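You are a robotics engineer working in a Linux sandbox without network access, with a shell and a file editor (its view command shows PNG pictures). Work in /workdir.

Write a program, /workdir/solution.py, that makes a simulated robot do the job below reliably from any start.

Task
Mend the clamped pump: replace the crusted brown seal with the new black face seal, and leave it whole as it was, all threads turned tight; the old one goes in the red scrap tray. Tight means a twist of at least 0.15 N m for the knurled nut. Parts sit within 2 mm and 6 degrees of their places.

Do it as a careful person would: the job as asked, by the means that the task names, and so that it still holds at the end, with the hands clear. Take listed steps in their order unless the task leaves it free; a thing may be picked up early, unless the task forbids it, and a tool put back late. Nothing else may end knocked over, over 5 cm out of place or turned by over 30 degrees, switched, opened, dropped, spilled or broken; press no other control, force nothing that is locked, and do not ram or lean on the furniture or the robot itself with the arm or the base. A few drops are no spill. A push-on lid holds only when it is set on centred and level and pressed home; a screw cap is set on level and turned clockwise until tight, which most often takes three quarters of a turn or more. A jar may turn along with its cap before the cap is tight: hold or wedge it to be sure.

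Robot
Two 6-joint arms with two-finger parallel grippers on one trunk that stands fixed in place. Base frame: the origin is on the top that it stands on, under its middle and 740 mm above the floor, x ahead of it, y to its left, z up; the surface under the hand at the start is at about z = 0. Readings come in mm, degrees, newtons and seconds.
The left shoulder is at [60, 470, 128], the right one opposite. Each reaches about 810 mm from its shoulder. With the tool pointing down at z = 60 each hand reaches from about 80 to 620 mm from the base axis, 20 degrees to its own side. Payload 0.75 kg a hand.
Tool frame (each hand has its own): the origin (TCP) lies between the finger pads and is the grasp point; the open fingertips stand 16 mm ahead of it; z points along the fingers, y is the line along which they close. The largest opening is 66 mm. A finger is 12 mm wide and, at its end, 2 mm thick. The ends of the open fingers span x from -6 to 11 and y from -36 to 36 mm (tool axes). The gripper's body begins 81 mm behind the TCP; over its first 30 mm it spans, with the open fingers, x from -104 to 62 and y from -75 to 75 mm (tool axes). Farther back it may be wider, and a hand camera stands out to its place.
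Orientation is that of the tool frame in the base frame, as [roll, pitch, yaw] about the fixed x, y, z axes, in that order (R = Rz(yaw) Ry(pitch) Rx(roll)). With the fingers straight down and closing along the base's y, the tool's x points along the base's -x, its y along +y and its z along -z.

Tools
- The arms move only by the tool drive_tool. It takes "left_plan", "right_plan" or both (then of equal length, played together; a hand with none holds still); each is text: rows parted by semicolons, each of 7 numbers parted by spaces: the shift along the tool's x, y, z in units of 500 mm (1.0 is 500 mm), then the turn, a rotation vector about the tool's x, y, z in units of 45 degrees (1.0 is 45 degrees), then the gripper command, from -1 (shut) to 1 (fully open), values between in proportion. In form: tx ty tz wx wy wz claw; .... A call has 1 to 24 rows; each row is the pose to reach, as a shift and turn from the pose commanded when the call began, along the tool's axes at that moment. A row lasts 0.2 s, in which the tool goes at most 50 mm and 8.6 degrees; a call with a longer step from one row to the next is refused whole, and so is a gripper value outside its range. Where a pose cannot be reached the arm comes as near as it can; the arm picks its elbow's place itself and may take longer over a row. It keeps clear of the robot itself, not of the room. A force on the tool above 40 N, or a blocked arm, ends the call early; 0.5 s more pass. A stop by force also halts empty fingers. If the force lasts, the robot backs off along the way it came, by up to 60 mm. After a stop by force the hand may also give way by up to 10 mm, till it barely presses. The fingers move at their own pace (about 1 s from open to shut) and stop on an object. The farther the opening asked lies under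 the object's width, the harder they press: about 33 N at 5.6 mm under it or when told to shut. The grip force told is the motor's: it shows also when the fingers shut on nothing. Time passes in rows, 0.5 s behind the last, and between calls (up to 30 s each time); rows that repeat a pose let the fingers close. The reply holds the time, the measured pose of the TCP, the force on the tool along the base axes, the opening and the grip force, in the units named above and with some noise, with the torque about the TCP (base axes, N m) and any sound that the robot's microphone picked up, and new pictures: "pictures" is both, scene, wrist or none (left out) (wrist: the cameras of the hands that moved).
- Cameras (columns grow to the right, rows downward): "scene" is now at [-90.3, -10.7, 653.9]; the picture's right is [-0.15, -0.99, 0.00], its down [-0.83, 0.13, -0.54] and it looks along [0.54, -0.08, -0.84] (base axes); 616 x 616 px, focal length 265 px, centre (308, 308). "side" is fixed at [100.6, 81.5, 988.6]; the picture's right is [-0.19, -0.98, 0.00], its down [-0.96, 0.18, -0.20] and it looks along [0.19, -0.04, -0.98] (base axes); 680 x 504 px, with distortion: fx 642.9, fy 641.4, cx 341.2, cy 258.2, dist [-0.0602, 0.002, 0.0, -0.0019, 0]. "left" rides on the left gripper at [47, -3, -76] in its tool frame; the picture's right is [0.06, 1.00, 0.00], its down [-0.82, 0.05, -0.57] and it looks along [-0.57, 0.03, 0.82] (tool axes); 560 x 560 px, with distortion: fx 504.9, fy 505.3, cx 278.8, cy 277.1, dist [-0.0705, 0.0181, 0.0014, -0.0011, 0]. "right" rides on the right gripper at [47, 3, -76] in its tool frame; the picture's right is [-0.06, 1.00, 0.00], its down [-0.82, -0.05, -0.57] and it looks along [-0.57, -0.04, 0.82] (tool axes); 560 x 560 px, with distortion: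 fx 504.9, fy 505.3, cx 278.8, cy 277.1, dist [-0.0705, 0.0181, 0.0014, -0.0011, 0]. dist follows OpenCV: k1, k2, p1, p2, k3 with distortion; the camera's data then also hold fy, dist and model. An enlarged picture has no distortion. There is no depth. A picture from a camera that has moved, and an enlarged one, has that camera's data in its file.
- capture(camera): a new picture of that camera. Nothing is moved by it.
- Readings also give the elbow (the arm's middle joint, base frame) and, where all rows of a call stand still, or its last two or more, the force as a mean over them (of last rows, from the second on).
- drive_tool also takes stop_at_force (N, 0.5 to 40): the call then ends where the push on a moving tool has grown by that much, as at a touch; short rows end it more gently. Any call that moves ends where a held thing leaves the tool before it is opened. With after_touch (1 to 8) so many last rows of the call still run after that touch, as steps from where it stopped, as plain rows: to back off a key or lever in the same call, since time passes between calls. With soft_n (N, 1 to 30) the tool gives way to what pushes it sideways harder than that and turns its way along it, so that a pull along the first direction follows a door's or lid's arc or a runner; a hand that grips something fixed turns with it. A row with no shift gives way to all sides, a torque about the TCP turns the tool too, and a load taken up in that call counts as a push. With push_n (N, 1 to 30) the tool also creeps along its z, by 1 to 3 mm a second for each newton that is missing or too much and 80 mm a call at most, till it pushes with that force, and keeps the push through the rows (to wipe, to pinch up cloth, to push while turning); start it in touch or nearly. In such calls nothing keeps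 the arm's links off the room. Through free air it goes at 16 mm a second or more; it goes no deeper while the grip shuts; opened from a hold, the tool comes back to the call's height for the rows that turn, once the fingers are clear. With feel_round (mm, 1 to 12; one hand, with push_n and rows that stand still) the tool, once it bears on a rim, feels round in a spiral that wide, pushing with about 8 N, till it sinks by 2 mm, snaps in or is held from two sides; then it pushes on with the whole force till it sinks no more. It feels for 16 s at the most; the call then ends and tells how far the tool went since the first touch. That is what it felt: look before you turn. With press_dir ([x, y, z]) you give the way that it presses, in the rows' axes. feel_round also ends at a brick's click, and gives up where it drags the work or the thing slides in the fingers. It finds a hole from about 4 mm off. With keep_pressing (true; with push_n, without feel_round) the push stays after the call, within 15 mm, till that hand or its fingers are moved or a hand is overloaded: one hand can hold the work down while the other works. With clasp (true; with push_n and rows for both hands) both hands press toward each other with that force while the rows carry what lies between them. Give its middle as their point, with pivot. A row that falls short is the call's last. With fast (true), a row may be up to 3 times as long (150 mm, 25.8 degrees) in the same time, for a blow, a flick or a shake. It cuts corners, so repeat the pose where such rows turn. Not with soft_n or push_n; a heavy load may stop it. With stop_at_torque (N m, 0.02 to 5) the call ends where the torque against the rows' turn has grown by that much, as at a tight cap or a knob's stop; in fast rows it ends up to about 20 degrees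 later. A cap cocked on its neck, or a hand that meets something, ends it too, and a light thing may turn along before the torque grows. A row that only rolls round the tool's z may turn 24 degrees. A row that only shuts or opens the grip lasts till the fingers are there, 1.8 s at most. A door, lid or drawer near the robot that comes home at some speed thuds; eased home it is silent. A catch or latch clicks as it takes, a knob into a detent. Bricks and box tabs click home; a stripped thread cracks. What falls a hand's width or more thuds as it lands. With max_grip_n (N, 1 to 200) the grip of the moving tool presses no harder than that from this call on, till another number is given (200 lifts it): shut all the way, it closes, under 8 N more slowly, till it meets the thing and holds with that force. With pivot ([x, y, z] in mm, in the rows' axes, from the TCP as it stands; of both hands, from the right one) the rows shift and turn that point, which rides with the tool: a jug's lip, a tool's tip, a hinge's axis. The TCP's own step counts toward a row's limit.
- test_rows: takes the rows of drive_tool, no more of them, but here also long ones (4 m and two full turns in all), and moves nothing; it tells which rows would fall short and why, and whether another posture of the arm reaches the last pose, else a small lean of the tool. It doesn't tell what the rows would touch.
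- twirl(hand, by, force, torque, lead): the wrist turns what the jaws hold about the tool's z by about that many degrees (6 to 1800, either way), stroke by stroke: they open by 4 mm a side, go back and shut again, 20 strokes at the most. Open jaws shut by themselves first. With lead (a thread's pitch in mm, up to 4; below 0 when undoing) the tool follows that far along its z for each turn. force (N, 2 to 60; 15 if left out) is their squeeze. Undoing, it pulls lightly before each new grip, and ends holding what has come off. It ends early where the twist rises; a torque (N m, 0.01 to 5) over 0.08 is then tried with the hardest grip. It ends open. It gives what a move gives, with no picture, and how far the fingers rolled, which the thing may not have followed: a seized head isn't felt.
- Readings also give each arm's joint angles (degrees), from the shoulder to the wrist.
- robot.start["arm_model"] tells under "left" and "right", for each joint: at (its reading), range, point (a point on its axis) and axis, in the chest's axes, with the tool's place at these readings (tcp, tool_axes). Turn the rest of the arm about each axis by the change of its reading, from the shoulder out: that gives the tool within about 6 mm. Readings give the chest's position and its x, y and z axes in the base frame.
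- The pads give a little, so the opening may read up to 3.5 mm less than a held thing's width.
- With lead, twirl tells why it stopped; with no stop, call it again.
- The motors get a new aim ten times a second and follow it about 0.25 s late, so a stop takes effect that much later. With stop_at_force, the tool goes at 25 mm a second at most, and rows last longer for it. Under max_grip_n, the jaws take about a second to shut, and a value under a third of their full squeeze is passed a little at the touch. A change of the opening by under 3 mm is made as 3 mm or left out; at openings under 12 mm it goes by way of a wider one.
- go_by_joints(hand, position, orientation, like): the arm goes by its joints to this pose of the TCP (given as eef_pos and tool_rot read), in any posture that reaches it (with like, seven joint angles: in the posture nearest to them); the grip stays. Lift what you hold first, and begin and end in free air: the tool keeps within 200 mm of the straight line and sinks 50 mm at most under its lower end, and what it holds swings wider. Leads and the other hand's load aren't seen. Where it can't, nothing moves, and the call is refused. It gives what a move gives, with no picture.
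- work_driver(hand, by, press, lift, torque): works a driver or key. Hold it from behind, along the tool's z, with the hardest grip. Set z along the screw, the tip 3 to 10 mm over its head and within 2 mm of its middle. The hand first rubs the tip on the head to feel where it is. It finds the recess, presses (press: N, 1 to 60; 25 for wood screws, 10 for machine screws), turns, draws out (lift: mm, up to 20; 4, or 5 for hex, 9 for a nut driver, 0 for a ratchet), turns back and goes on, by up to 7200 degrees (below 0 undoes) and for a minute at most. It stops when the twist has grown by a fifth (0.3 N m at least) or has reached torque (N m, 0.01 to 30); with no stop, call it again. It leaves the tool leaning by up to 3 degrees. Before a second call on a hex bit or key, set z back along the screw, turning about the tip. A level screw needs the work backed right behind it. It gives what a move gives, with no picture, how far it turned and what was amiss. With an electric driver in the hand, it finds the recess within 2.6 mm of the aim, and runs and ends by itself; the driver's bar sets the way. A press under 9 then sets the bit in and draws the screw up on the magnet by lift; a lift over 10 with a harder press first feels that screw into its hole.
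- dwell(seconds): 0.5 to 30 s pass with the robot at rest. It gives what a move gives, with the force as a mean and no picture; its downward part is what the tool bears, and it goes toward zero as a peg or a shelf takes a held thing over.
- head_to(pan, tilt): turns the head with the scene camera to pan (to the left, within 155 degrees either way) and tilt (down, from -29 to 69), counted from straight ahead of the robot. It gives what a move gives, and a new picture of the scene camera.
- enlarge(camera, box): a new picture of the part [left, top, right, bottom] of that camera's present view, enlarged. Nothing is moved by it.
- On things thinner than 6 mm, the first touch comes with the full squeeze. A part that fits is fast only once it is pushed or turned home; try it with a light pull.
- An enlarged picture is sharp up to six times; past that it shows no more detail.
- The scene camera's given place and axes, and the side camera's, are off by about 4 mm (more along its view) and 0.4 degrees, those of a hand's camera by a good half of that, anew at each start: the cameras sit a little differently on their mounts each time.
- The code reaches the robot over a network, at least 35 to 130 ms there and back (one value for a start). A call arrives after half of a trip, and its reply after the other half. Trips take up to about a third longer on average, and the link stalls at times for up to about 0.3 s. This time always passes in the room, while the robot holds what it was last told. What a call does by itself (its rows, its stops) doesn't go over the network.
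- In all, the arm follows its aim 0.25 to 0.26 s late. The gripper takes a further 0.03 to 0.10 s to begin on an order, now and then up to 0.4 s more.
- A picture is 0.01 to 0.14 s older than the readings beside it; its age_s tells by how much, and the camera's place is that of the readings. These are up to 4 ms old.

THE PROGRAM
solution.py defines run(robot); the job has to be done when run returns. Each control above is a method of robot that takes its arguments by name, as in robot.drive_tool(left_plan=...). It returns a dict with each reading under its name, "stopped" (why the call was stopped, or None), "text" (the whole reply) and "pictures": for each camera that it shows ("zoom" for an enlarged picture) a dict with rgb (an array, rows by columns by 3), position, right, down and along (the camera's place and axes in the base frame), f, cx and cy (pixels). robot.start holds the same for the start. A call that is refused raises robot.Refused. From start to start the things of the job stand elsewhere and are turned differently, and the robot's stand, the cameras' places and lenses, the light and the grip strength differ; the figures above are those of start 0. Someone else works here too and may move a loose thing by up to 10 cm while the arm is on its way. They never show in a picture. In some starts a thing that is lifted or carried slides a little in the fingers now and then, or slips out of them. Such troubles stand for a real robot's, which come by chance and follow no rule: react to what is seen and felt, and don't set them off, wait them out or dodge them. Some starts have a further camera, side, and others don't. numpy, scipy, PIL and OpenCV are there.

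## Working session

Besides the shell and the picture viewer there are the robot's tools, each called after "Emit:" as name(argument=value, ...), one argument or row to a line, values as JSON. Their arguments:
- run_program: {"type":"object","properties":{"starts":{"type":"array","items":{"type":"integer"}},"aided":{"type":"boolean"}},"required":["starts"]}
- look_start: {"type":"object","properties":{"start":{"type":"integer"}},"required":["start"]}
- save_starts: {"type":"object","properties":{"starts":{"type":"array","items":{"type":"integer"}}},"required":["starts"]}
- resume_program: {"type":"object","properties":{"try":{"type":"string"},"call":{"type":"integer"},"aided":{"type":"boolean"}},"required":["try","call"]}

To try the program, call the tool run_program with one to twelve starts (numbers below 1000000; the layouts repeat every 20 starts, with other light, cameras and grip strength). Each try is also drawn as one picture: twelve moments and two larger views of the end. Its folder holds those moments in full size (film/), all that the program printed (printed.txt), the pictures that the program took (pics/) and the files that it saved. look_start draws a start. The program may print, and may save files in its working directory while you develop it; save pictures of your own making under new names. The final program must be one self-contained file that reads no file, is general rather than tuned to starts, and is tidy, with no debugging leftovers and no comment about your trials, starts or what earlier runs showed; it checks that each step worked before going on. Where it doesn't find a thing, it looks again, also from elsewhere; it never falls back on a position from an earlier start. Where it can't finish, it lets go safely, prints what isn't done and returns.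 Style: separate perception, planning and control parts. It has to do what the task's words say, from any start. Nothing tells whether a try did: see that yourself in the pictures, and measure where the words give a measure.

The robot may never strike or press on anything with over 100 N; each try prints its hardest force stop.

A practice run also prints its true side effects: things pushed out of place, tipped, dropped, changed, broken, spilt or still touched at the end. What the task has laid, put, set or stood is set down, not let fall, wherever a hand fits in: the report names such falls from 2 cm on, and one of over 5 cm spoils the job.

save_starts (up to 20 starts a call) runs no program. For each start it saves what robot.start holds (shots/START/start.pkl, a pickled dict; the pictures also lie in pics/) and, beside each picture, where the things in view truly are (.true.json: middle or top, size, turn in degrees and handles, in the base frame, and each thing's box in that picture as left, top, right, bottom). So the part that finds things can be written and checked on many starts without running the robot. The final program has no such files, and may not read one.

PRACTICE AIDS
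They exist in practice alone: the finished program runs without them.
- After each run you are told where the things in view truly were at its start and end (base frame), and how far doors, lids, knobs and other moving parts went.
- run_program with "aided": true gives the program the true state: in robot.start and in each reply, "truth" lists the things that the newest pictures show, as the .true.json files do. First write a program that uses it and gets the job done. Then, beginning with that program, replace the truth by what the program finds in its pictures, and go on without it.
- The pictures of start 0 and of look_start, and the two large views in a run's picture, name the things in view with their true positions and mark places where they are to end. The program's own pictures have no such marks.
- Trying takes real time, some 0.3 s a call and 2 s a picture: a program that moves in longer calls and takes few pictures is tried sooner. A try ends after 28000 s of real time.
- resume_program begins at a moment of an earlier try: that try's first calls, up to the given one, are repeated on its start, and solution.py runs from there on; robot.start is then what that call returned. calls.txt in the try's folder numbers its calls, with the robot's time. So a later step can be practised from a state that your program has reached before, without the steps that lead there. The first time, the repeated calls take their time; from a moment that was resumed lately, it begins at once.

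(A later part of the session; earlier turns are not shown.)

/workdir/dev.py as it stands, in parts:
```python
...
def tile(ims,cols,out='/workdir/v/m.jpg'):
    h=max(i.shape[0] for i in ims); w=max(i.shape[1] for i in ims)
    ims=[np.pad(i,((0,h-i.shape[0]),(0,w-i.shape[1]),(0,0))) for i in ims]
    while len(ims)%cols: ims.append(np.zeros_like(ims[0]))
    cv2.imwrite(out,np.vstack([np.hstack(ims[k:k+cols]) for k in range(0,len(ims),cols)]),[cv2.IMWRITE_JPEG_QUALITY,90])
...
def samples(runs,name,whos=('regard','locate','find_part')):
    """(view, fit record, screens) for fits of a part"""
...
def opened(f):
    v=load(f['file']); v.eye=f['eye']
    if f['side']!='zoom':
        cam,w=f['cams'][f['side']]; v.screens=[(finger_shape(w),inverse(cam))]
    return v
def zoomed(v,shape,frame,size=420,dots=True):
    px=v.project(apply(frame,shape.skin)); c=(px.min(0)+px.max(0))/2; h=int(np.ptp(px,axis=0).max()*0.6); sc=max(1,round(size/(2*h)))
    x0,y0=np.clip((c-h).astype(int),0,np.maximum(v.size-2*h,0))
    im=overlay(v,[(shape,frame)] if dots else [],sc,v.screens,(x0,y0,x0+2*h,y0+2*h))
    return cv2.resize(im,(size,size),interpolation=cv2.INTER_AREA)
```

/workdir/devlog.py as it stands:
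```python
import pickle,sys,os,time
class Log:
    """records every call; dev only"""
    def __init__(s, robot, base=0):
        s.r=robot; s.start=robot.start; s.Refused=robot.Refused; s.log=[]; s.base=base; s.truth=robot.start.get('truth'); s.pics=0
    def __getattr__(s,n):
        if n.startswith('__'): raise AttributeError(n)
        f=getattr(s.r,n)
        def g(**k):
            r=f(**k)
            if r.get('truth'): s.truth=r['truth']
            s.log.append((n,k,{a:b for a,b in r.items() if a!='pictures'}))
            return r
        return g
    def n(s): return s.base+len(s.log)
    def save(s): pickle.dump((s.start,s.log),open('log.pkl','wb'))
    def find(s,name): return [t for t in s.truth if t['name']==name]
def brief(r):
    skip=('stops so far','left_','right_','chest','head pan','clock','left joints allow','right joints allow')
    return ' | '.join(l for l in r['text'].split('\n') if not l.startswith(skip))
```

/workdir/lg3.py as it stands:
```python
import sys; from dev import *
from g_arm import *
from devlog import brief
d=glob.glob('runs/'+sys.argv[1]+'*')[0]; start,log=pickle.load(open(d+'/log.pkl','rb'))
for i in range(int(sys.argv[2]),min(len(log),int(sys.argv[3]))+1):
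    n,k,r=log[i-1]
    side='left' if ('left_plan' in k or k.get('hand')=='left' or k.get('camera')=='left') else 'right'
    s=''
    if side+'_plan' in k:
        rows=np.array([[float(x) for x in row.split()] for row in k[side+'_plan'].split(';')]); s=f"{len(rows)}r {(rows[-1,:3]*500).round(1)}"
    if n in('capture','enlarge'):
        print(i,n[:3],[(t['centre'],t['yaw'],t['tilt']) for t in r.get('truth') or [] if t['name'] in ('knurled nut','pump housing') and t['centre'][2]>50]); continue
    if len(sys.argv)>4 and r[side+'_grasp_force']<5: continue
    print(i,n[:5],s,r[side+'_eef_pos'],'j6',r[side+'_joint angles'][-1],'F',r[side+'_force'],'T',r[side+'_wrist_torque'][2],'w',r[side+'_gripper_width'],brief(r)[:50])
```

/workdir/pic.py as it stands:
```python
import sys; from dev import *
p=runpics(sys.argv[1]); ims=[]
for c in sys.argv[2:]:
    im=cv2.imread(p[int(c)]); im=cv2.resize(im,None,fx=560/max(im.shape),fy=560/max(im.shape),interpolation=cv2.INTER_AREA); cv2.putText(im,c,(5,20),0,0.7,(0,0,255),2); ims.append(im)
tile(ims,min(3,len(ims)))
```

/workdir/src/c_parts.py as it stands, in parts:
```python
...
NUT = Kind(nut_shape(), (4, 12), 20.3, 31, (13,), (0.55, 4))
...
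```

View /workdir/v/m.jpg

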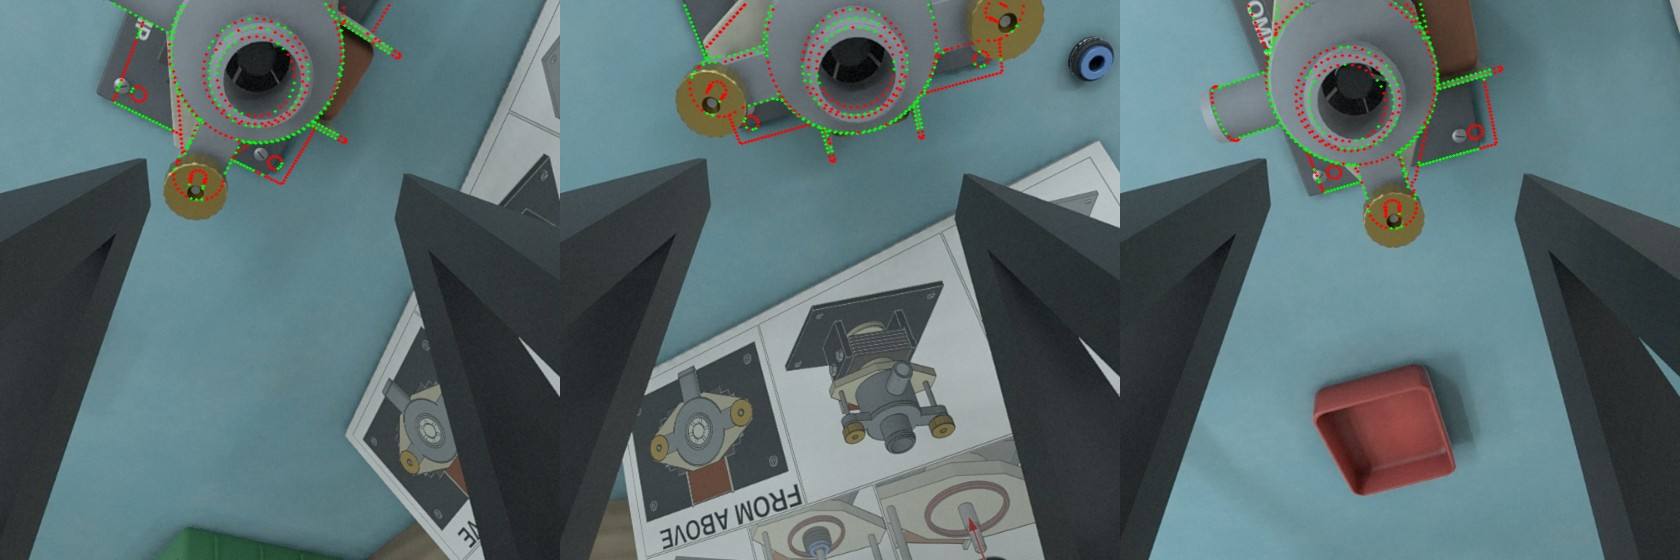

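```bash
cd /workdir; cat slides.py; python3 slides.py 02 2>&1 | cut -c1-220 | head -70
```

```text
import sys,glob,re,numpy as np
for d in sorted(sum([glob.glob('runs/'+a+'*') for a in sys.argv[1:]],[])):
    last=None;carries=0;out=[]
    for l in open(d+'/notes.txt'):
        w=l.split()
        if 'grip' in w[:3]: last=None
        if w[2]=='held':
            v=np.array(re.search(r'\[(.*?)\]',l).group(1).split(),float); t=float(w[w.index('tilt')+1])
            if last is None: carries+=1
            if last is not None and np.linalg.norm(v-last)>1.5 or t>4: out.append(f"{w[0]} {' '.join(w[3:5])[:10]} {(v-last).round(1) if last is not None else ''} tilt {t}")
            last=v
        if 'left the tool' in l and 'TEXT' in l: out.append(w[0]+' LEFT'+(' thud' if 'thud' in l else ''))
        if 'not where' in l or 'show well' in l: out.append(w[0]+' '+' '.join(w[3:]))
    print(d[5:],carries,' | '.join(out))
Traceback (most recent call last):
  File "/workdir/slides.py", line 4, in <module>
    for l in open(d+'/notes.txt'):
             ~~~~^^^^^^^^^^^^^^^^
FileNotFoundError: [Errno 2] No such file or directory: 'runs/020_start20/notes.txt'
```

```bash
cd /workdir; python3 slides.py 021 022 023 2>&1 | cut -c1-260 | head -70; grep -B6 -A3 "left the tool" runs/02[123]*/notes.txt | cut -c12-170 | head -60
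```

```text
Traceback (most recent call last):
  File "/workdir/slides.py", line 8, in <module>
    v=np.array(re.search(r'\[(.*?)\]',l).group(1).split(),float); t=float(w[w.index('tilt')+1])
                                                                            ~~~~~~~^^^^^^^^
ValueError: 'tilt' is not in list
art31/notes.txt-353 586   grip 26.3 33.3 -1
art31/notes.txt-355 588       regard housing 0.93 229 [ 0.62  0.02  0.39  0.04 -0.04  0.14]
art31/notes.txt-355 588   held [ 9.05  0.01 57.82]
art31/notes.txt-356 593   at left [342.  53. 179.] [-0.4 -0.5  1.4]
art31/notes.txt-357 593       regard housing 0.41 98 [ 1.1   4.89 -3.06  0.33 -0.75 -4.86]
art31/notes.txt-357 593 TROUBLE the housing doesn't show well in the hand
art31/notes.txt:358 596    TEXT drive_tool heard: thud | stopped in row 10 (left hand): the held thing left the tool; the commanded pose is now the measured on
art31/notes.txt:359 597 TROUBLE the left arm stopped: stopped in row 10 (left hand): the held thing left the tool; the commanded pose is now the measured one
art31/notes.txt-361 602   at left [260. 380. 291.] [-1.1 -0.1 -1.2]
art31/notes.txt-364 602       find_part housing 0.23 115 [-2.88  5.67 -0.91 -1.78  0.91 97.24]
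art31/notes.txt-365 602       find_part housing 0.25 115 [  5.45  10.98  12.81  -0.22  -1.17 112.06]

art42/notes.txt-539 856    TEXT drive_tool stops so far: 2, the hardest at 60 N
art42/notes.txt-540 856       fix body 0.8 375 [ 0.03 -0.37 -0.02 -0.17 -0.04  0.1 ]
art42/notes.txt-540 856       locate nut 0.95 127 [ 0.5  -0.27 -0.06  0.14 -0.43 -0.16]
art42/notes.txt-541 858    TEXT drive_tool stops so far: 2, the hardest at 60 N
art42/notes.txt-542 859    TEXT drive_tool stops so far: 2, the hardest at 60 N
art42/notes.txt-542 859   grip 20.0 33.1 63
art42/notes.txt:543 861    TEXT drive_tool stops so far: 2, the hardest at 60 N | stopped in row 5 (left hand): the held thing left the tool; the commanded pos
art42/notes.txt-544 862    TEXT go_by_joints stops so far: 2, the hardest at 60 N
art42/notes.txt:544 862 TROUBLE the left arm stopped: stopped in row 5 (left hand): the held thing left the tool; the commanded pose is now the measured one
art42/notes.txt-545 863    TEXT drive_tool stops so far: 2, the hardest at 60 N
art42/notes.txt-546 869    TEXT drive_tool stops so far: 2, the hardest at 60 N
art42/notes.txt-547 870    TEXT drive_tool stops so far: 2, the hardest at 60 N

art43/notes.txt-375 614   at left [200.  37. 100.] [-0.6  0.4 -0.4]
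art43/notes.txt-376 614       locate housing 0.87 312 [-0.13  0.27 -0.07  0.11 -0.02 -0.12]
art43/notes.txt-378 616       locate housing 0.87 315 [ 0.44  0.28  0.25  0.09 -0.11  0.08]
art43/notes.txt-380 619   grip 26.5 32.9 1
art43/notes.txt-382 621       regard housing 0.94 248 [ 0.26  0.2   0.13 -0.02 -0.18  0.29]
art43/notes.txt-382 621   held housing [ 2.48  0.21 58.4 ] tilt 0.3 w 26.5
art43/notes.txt:383 624    TEXT drive_tool stopped in row 6 (left hand): the held thing left the tool; the commanded pose is now the measured one
art43/notes.txt:384 624 TROUBLE the left arm stopped: stopped in row 6 (left hand): the held thing left the tool; the commanded pose is now the measured one
art43/notes.txt-386 630   at left [260. 380. 291.] [-0.8  0.2 -0.9]
art43/notes.txt-389 630       find_part housing 0.92 467 [  6.93  -0.08   0.38   0.05  -0.08 -10.19]
art43/notes.txt-389 630  plan housing left 0.1 final from [237.27  39.2    0.  ] to [336.71 150.47  74.  ] az -70 -60 tilt 0

art57/notes.txt-476 772   at left [260. 380. 291.] [-0.2 -0.5  0.3]
art57/notes.txt-478 772  plan right nut left 0.3 final from [180.6  -21.62  -0.19] to [230.62  55.15 112.  ] az -120 -105 tilt 0
art57/notes.txt-480 780   at left [180. -23.  50.] [ 0.1 -0.8 -0.8]
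art57/notes.txt-481 780       locate nut 0.9 121 [ 0.37 -1.09  0.5   0.45  0.01  0.09]
art57/notes.txt-483 782       locate nut 0.93 124 [-0.3   0.38 -0.14  1.99  0.    0.11]
art57/notes.txt-486 787   grip 20.0 32.9 45
art57/notes.txt:487 788    TEXT drive_tool stopped in row 6 (left hand): the held thing left the tool; the commanded pose is now the measured one
art57/notes.txt:488 789 TROUBLE the left arm stopped: stopped in row 6 (left hand): the held thing left the tool; the commanded pose is now the measured one
art57/notes.txt-491 798   at left [260. 380. 291.] [ 0.2 -0.6 -0.4]
art57/notes.txt-494 798       find_part nut 0.96 133 [-1.15  0.32 -0.94  0.01 -0.2   0.  ]
art57/notes.txt-494 798  plan right nut left 1.4 final from [182.06 -20.96   0.  ] to [230.62  55.15 112.  ] az -90 -75 tilt 8
```

```bash
cd /workdir; awk '$1>=494 && $1<=535' runs/023_start57/notes.txt | cut -c1-150; python3 lg3.py 023_start57 500 530 g | cut -c1-190;  python3 pic.py 023_start57 505 507 510 
```

```text
494 798       find_part nut 0.96 133 [-1.15  0.32 -0.94  0.01 -0.2   0.  ]
494 798  plan right nut left 1.4 final from [182.06 -20.96   0.  ] to [230.62  55.15 112.  ] az -90 -75 tilt 8
496 805   at left [182. -25.  50.] [ 0.5  0.3 -0.2]
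497 805       locate nut 0.82 109 [-0.34 -2.28 -1.03  0.42 -0.36  0.13]
499 807       locate nut 0.8 105 [-0.15  0.2  -0.23  0.19 -0.34  0.13]
501 811   grip 20.8 32.8 15
503 813       regard nut 0.82 90 [-0.42  0.06  1.13  0.31 -0.15 -0.02]
503 813   held right nut [ 0.81 -0.01 19.22] tilt 0.4 w 20.8
504 817   at left [232.  52. 154.] [-0.3 -1.  -0.1]
505 817       regard nut 0.75 83 [-0.01  0.14  0.3   0.08 -0.02 -0.  ]
505 817       regard nut 0.85 79 [ 0.76 -3.35 -3.71 -9.72 -1.15 -0.08]
505 817       regard nut 0.86 80 [-0.04  0.01  0.    0.06  0.23 -0.04]
505 817   held right nut [-3.07 -0.19 22.45] tilt 9.8 w 20.8
505 817       fix body 0.71 186 [ 1.42 -1.01  1.34 -0.05 -0.25  0.18]
507 819       regard nut 0.89 82 [-0.03 -0.01 -0.13  0.04  0.02  0.01]
507 819   held right nut [-3.11 -0.23 22.57] tilt 0.3 w 20.8
507 819       fix body 0.71 192 [ 0.65 -2.46  1.87 -1.63 -0.55  0.27]
514 828       regard nut 0.86 79 [0.01 0.01 0.03 0.03 0.04 0.  ]
514 828   held right nut [-3.09 -0.22 22.54] tilt 0.2 w 20.8
514 828       fix body 0.72 196 [ 0.34 -1.21  0.47 -0.75 -0.19  0.35]
521 837       regard nut 0.87 81 [-0.01  0.01  0.05  0.03 -0.02 -0.01]
521 837   held right nut [-3.07 -0.22 22.5 ] tilt 0.2 w 20.8
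521 837       fix body 0.7 192 [-0.31 -0.51 -0.01 -0.44 -0.    0.39]
527 844       regard nut 0.86 80 [-0.    0.01  0.02  0.03 -0.01 -0.  ]
527 844   held right nut [-3.06 -0.22 22.48] tilt 0.1 w 20.8
527 844       fix body 0.72 202 [ 0.12 -0.77 -0.07 -0.34 -0.05  0.21]
531 851   lower 2.5 [ 0.06 -0.71  2.52 -0.75 -0.32 -0.02] [5.1, -11.5, 12.9]
535 855       fix body 0.69 216 [-0.01 -0.42  0.17 -0.27 -0.01  0.19]
535 855       locate nut 0.5 53 [ 0.77  7.83  0.36 -0.23  0.02 -0.19]
535 855 TROUBLE the right nut is not where it was
501 drive 2r [0. 0. 0.] [185.0, -24.4, 18.6] j6 -14.5 F [0.4, -3.6, 0.2] T 0.01 w 20.8 
502 drive 6r [  2.   -0.6 -14.9] [184.7, -24.5, 32.4] j6 -14.5 F [-1.2, 4.5, -2.7] T 0.01 w 20.8 
503 cap [([222.0, 100.0, 106.0], -90.0, 2), ([235.0, 146.0, 118.0], -13.0, 0)]
504 drive 18r [  93.4   44.8 -108.6] [234.4, 52.3, 153.1] j6 -8.9 F [1.2, -3.4, -0.9] T -0.01 w 20.8 
505 cap [([222.0, 100.0, 106.0], -90.0, 2), ([235.0, 146.0, 118.0], -13.0, 0), ([234.0, 54.0, 141.0], -124.0, 0)]
506 drive 6r [-1.4  0.9  5.7] [234.9, 53.1, 146.6] j6 -7.6 F [-3.6, 8.6, -4.6] T -0.01 w 20.8 
507 cap [([222.0, 100.0, 106.0], -90.0, 2), ([235.0, 146.0, 118.0], -13.0, 0), ([234.0, 57.0, 135.0], -124.0, 10)]
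508 drive 4r [ 1.6 -0.3 -2.3] [235.6, 51.9, 148.8] j6 -7.9 F [2.7, -5.4, -0.4] T 0.0 w 20.8 
509 drive 4r [ 0.6 -0.1 -0.2] [235.0, 52.8, 148.8] j6 -7.9 F [3.4, -7.0, 0.3] T -0.02 w 20.8 
510 drive 4r [ 0.3 -0.  -0.3] [235.1, 53.2, 149.2] j6 -7.9 F [-1.3, 3.4, -3.3] T -0.03 w 20.8 
511 drive 4r [ 0.1 -0.  -0.2] [234.8, 52.4, 150.3] j6 -7.9 F [1.4, -3.7, -0.1] T 0.02 w 20.8 
512 drive 4r [ 0.2 -0.   0.2] [235.1, 54.6, 150.0] j6 -8.1 F [-2.8, 5.9, -3.3] T 0.01 w 20.8 
513 drive 4r [-0.3 -0.1 -0.2] [235.6, 53.3, 150.0] j6 -8.1 F [0.4, -2.2, 0.2] T 0.01 w 20.8 
514 cap [([222.0, 100.0, 106.0], -90.0, 2), ([235.0, 146.0, 118.0], -13.0, 0), ([235.0, 57.0, 138.0], -125.0, 8)]
515 drive 4r [ 0.5 -0.1 -0.4] [234.4, 54.2, 149.8] j6 -7.8 F [1.3, -3.1, -0.3] T 0.02 w 20.8 
516 drive 4r [-0.1  0.1 -0.2] [234.1, 54.1, 150.4] j6 -7.8 F [-4.0, 9.4, -4.9] T 0.03 w 20.8 
517 drive 4r [-0.2  0.2 -0.1] [234.9, 52.5, 151.1] j6 -7.8 F [-1.6, 2.0, -2.3] T -0.02 w 20.8 
518 drive 4r [0.3 0.1 0.3] [235.3, 54.4, 151.2] j6 -7.8 F [-2.0, 5.0, -3.8] T -0.01 w 20.8 
519 drive 4r [-0.2 -0.1  0.2] [234.4, 54.0, 151.2] j6 -7.8 F [-3.2, 6.1, -2.5] T 0.02 w 20.8 
520 drive 4r [-0.2  0.1  0.2] [235.4, 54.2, 150.0] j6 -7.8 F [-1.3, 2.8, -2.0] T -0.02 w 20.8 
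521 cap [([222.0, 100.0, 106.0], -90.0, 2), ([235.0, 146.0, 118.0], -13.0, 0), ([235.0, 57.0, 138.0], -125.0, 8)]
522 drive 4r [ 0.3 -0.2 -0.1] [234.6, 54.3, 151.3] j6 -7.5 F [-3.9, 7.7, -5.1] T -0.01 w 20.8 
523 drive 4r [-0.2  0.   0.2] [234.3, 53.9, 150.4] j6 -7.9 F [-2.6, 9.2, -5.0] T -0.01 w 20.8 
524 drive 4r [-0.1  0.  -0.1] [235.1, 53.2, 150.3] j6 -7.8 F [2.2, -4.6, 0.7] T -0.01 w 20.8 
525 drive 4r [ 0.3 -0.   0. ] [234.7, 53.6, 150.5] j6 -7.8 F [1.8, -5.9, 0.7] T -0.01 w 20.8 
526 drive 4r [ 0.1 -0.   0. ] [234.6, 53.8, 150.7] j6 -7.8 F [-1.3, 1.4, -3.3] T 0.01 w 20.8 
527 cap [([222.0, 100.0, 106.0], -90.0, 2), ([235.0, 146.0, 118.0], -13.0, 0), ([234.0, 57.0, 139.0], -125.0, 8)]
528 drive 5r [-1.4  0.2  4.1] [234.9, 53.4, 145.8] j6 -7.8 F [0.3, -1.6, -1.6] T -0.04 w 20.8 
529 drive 5r [-1.3  0.1  4.3] [234.6, 53.2, 141.1] j6 -7.5 F [-0.3, -1.3, -2.2] T 0.02 w 20.8 
530 drive 5r [-1.3  0.1  4.3] [234.7, 53.2, 140.3] j6 -7.5 F [-0.6, 0.1, -0.2] T 0.0 w 20.8 Traceback (most recent call last):
  File "/workdir/pic.py", line 4, in <module>
    im=cv2.imread(p[int(c)]); im=cv2.resize(im,None,fx=560/max(im.shape),fy=560/max(im.shape),interpolation=cv2.INTER_AREA); cv2.putText(im,c,(5,20),0,0.7,(0,0,255),2); ims.append(im)
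                  ~^^^^^^^^
KeyError: 510
```

```bash
cd /workdir; cat > t8.py <<'E'
import sys; from dev import *
from h_watch import *
ims=[]
S=samples(['023_start57'],'nut',('regard','locate'))
for f in S:
    if f['n'] in (503,505,507):
        v=opened(f); ims.append(zoomed(v,NUT.shape,f['frame'],400)); ims.append(zoomed(v,NUT.shape,f['frame'],400,False))
    if f['n'] in (514,535):
        v=opened(f); ims.append(cv2.resize(v.rgb[:,:,::-1],(400,400)))
tile(ims,4)
E
python3 t8.py
```

```text
(no output)
```

View /workdir/v/m.jpg

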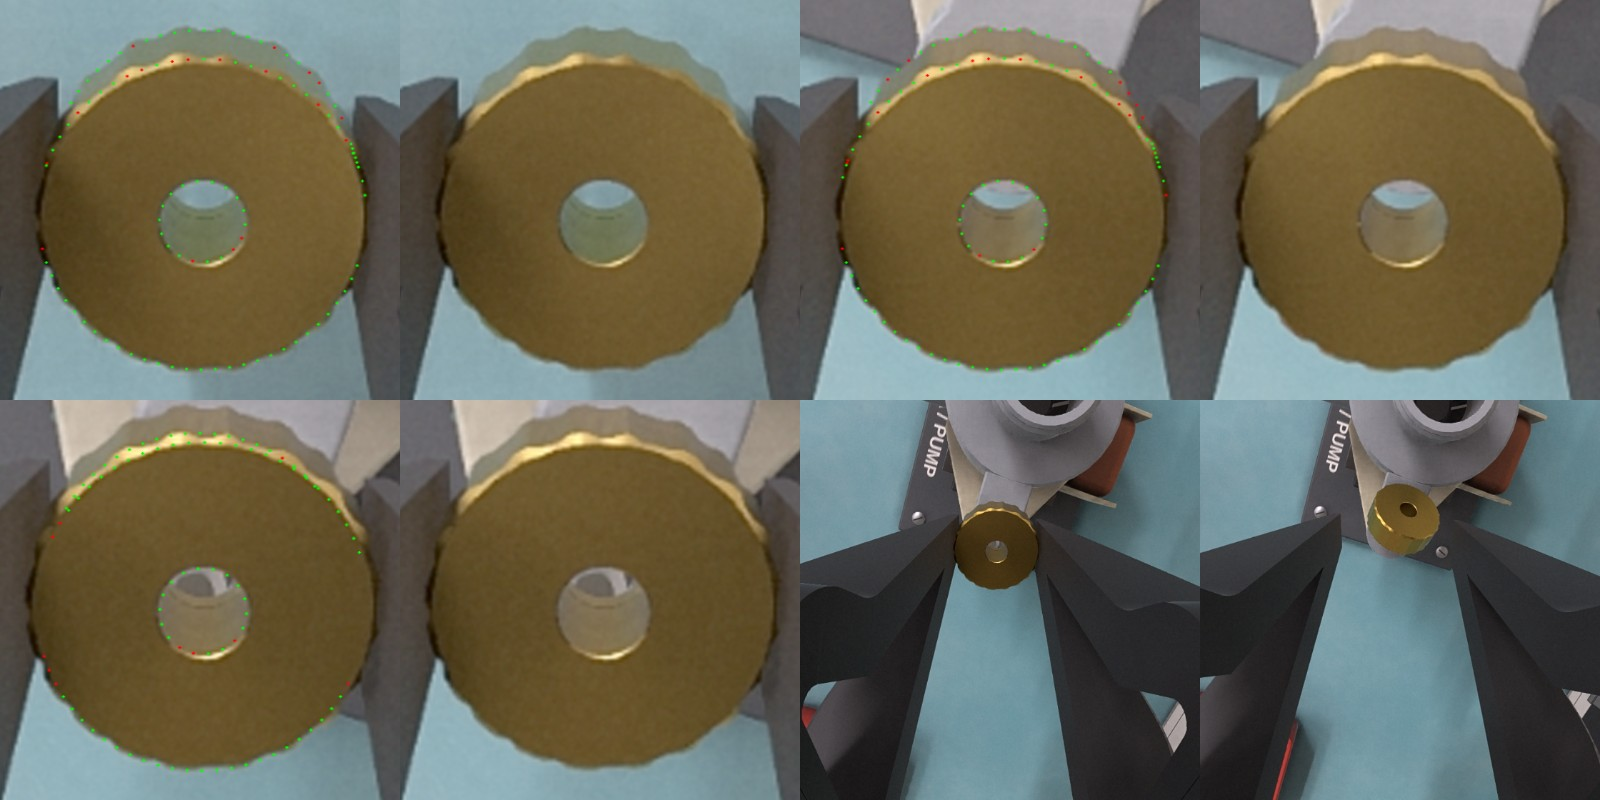

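```bash
cd /workdir; for s in 50 59; do grep -n "plan new\|out of reach\|TROUBLE\|  at left\|  at right" runs/023_start$s/notes.txt | grep -A12 "plan new" | head -24 | cut -c1-260; echo; done; grep -B8 "stopped in row" runs/023_start50/notes.txt | head -14 | cut -c1-200
```

```text
200:285 494  plan new seal left 1.3 final from [83.86 48.57  0.  ] to [187.28   0.55  74.  ] az -75 -60 tilt -8
201:286 499   at left [84. 48. 51.] [-0.4  0.1 -2.6]
203:288 500    TEXT drive_tool left hand out of reach, approached as far as the arm can: row 1 (row 1: the arm would meet the robot's body; short by 3.0 mm and 0.0 degrees)
204:289 501 TROUBLE the left arm stopped: out of reach
205:290 505   at left [260. 380. 291.] [-0.4 -1.  -0.2]
206:292 505  plan new seal right 2.8 final from [83.05 48.52  0.13] to [187.28   0.55  74.  ] az 105 105 tilt 0
207:294 512   at right [83. 50. 51.] [ 0.7 -1.1 -0.6]
210:298 516    TEXT drive_tool right hand out of reach, approached as far as the arm can: row 4 (row 4: the arm would meet the robot's body; short by 6.0 mm and 0.0 degrees)
211:299 516 TROUBLE the right arm stopped: out of reach
212:301 523   at right [ 260. -380.  291.] [-0.8 -0.1 -1.3]
213:303 523  plan new seal left 3.0 final from [83.65 48.5  -0.15] to [187.28   0.55  74.  ] az -90 -75 tilt -8
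214:304 528   at left [84. 48. 51.] [ 0.4  1.  -0. ]
217:308 531    TEXT drive_tool left hand out of reach, approached as far as the arm can: row 2 (row 2: the arm would meet the robot's body; short by 6.0 mm and 0.0 degrees)
218:309 532 TROUBLE the left arm stopped: out of reach
219:310 537   at left [260. 380. 291.] [ 0.1  0.2 -0.2]
220:312 537  plan new seal right 3.8 final from [82.75 49.24 -0.14] to [187.28   0.55  74.  ] az 30 45 tilt 0
221:314 544   at right [84. 50. 50.] [ 0.5  0.3 -0.7]
227:325 559   at right [189.   2. 131.] [ 0.7 -0.3 -2.5]
247:354 598   at right [ 260. -380.  291.] [-0.7  0.1 -0.3]
249:358 606   at left [ 80. -79.  60.] [0.  1.3 0.6]
255:366 618   at left [187.   0. 143.] [ 0.1 -0.8  0.5]
273:385 645   at left [260. 380. 291.] [-0.5 -0.4 -0.3]
275:388 651   at left [122. 160. 100.] [-0.2 -0.  -1.3]
281:397 665   at left [189.   1. 178.] [0.2 0.6 4.1]

184:271 449  plan new seal left 3.3 final from [95.17 51.21  0.  ] to [189.16  98.9   74.  ] az -75 -60 tilt 0
185:272 454   at left [96. 49. 50.] [0.2 0.5 0.4]
187:274 456    TEXT drive_tool left hand out of reach, approached as far as the arm can: row 3 (row 3: the arm would meet the robot's body; short by 6.0 mm and 0.0 degrees)
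188:275 456 TROUBLE the left arm stopped: out of reach
189:276 461   at left [260. 380. 291.] [-1.1  0.6  0.8]
190:278 461  plan new seal left 4.3 final from [97.48 53.16 -0.27] to [189.16  98.9   74.  ] az 0 -60 tilt -8
191:280 469   at left [98. 53. 51.] [-0.6  1.2  1.7]
197:295 490   at left [189.  99. 133.] [-0.6  0.1 -0.5]
214:320 525   at left [260. 380. 291.] [ 1.6 -1.   0.4]
216:323 530   at left [ 79. 136.  59.] [-0.  -0.8  0.2]
222:333 545   at left [189.  96. 143.] [ 0.3  0.8 -1.4]
239:351 569   at left [260. 380. 291.] [-0.9 -1.   0.8]
241:354 574   at left [123. 259. 100.] [ 0.   0.4 -1. ]
247:363 589   at left [191.  99. 178.] [ 0.4  1.4 -0.4]
272:398 634   at left [260. 380. 291.] [-1.2  0.6 -0.2]
274:401 639   at left [223. 258.  50.] [-0.7 -0.5 -0.2]
280:410 652   at left [190. 143. 154.] [0.3 0.4 0.2]
294:426 671   at left [189. 145. 154.] [ 0.5 -0.6  2. ]

238 420   grip 19.8 33.2 17
240 423       regard old 0.77 136 [-0.14 -0.77  0.5   0.36 -0.25 -0.01]
240 423       regard old 0.77 136 [-0.04 -0.66  0.34  0.62 -0.68 -0.03]
240 423       regard old 0.77 135 [-0.02 -0.03  0.05 -0.   -0.04 -0.01]
240 423   held old seal [ 2.42  0.06 17.45] tilt 0.6 w 19.8
242 429   at right [ 129. -279.   43.] [0.  0.6 0.3]
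243 429       regard old 0.8 143 [ 0.12  0.02 -0.09  0.09 -0.21 -0.04]
243 429   held old seal [ 2.34 -0.03 17.54] tilt 0.3 w 19.8
247 436    TEXT drive_tool stopped in row 5 (right hand): the force on the tool passed its limit at 40 N (the readings are from after the stop); the commanded pose is now the measured one
248 436 TROUBLE the right arm stopped: stopped in row 5 (right hand): the force on the tool passed its limit at 40 N (the readings are from after the stop); the commanded pose is now the measured one
```

```bash
cd /workdir; cat lg2.py; python3 lg2.py 023_start50 243 249 | cut -c1-200; grep -h " lower " runs/023*/notes.txt | awk '{print $4, $(NF)}' | tr '\n' ';' | fold -w 200
```

```text
import sys; from dev import *
from g_arm import *
from devlog import brief
d=glob.glob('runs/'+sys.argv[1]+'*')[0]; start,log=pickle.load(open(d+'/log.pkl','rb'))
for i in range(int(sys.argv[2]),int(sys.argv[3])+1):
    n,k,r=log[i-1]
    side='left' if ('left_plan' in k or k.get('hand')=='left' or k.get('camera')=='left') else 'right'
    s=''
    if side+'_plan' in k:
        rows=np.array([[float(x) for x in row.split()] for row in k[side+'_plan'].split(';')]); s=f"{len(rows)}r {(rows[-1,:3]*500).round(1)} {(rows[-1,3:6]*45).round(1)}"
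    if n in('capture','enlarge'): print(i,n); continue
    print(i,n[:5],s,'->',r[side+'_eef_pos'],r[side+'_tool_rot'],'F',r[side+'_force'],'w',r[side+'_gripper_width'],brief(r)[:60])
243 capture
244 drive 6r [ 0.5 -0.2 14.1] [-0.1  0.2  0. ] -> [122.7, -271.0, 28.2] [179.5, 1.3, -121.1] F [2.2, 2.3, -0.2] w 19.8 
245 drive 5r [0.4 0.  4.5] [-0. -0. -0.] -> [121.9, -271.1, 23.3] [179.3, 1.3, -120.9] F [-1.3, 1.5, -0.1] w 19.8 
246 drive 5r [ 0.1 -0.   4.5] [ 0. -0.  0.] -> [122.5, -270.6, 20.9] [179.3, 1.6, -120.9] F [-1.5, -0.7, 10.1] w 19.8 
247 drive 6r [ 0.1 -0.   4.5] [ 0. -0.  0.] -> [122.9, -269.9, 20.5] [179.2, 2.0, -120.5] F [-0.7, -0.8, 6.6] w 19.8 stopped in row 5 (right hand): the force on the tool passed 
248 go_by  -> [122.9, -270.0, 20.6] [179.2, 2.0, -120.4] F [-2.3, -3.9, -1.6] w 19.8 
249 drive 16r [-81.3  60.6  -8.7] [ -0.1   0.4 -15.1] -> [111.5, -169.7, 32.0] [179.6, 1.6, -105.1] F [-0.7, -2.1, -1.7] w 19.8 
-1.4 8.9];-2.3 5.5];-1.1 8.2];-0.5 6.5];0.0 1.9];-0.1 8.8];11.5 8.8];0.2 6.6];3.9 0.7];3.8 5.3];-2.1 12.4];-0.6 5.6];0.6 17.4];0.3 6.5];0.1 18.1];-1.0 20.2];0.1 4.5];0.7 5.1];0.2 7.4];4.5 8.0];2.9 7.6
];-1.1 2.8];-1.5 1.2];-0.5 7.5];0.6 10.6];-1.4 14.5];0.7 -1.4];11.3 -2.7];0.3 4.7];4.8 2.4];3.2 7.0];-2.0 13.7];-0.4 7.5];1.4 0.8];-0.0 0.3];-1.0 20.2];-0.6 10.6];11.5 2.1];0.4 7.8];3.9 7.5];3.6 6.5];
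-0.7 13.7];-2.2 -1.7];-0.9 8.9];0.1 14.8];0.2 7.6];-0.3 0.6];1.5 7.3];0.3 9.8];4.2 13.2];5.2 -2.0];-1.7 12.2];-1.7 10.9];-0.1 24.9];0.3 1.2];0.7 14.8];-0.3 12.1];1.1 14.2];0.1 11.4];4.6 12.9];4.2 9.1]
;-1.4 7.5];-0.0 1.4];0.9 12.6];0.1 15.2];-0.6 6.6];0.4 6.2];1.7 10.8];0.2 5.1];4.8 3.7];4.7 7.1];-1.3 1.2];-0.6 8.8];0.9 14.5];0.4 -1.3];0.4 25.7];0.0 2.9];9.6 1.7];0.2 4.8];4.9 8.8];7.8 7.9];4.0 12.1
];-1.1 6.8];-0.2 -0.7];0.2 12.9];0.5 11.1];-0.4 14.1];11.2 5.5];1.4 11.6];0.4 7.5];4.5 9.8];2.5 12.9];-2.4 11.9];-2.7 15.4];2.0 7.6];-0.2 7.2];1.0 13.6];-0.4 7.5];11.9 3.7];12.2 3.2];12.0 3.8];12.1 3.
1];0.0 11.6];1.0 8.8];0.2 -2.8];4.7 2.4];2.3 11.0];3.0 9.9];-0.6 15.4];-0.5 4.6];-0.1 17.3];-0.4 8.9];-0.1 8.7];0.3 5.2];1.5 12.0];0.4 12.7];4.9 10.8];4.2 10.1];
```

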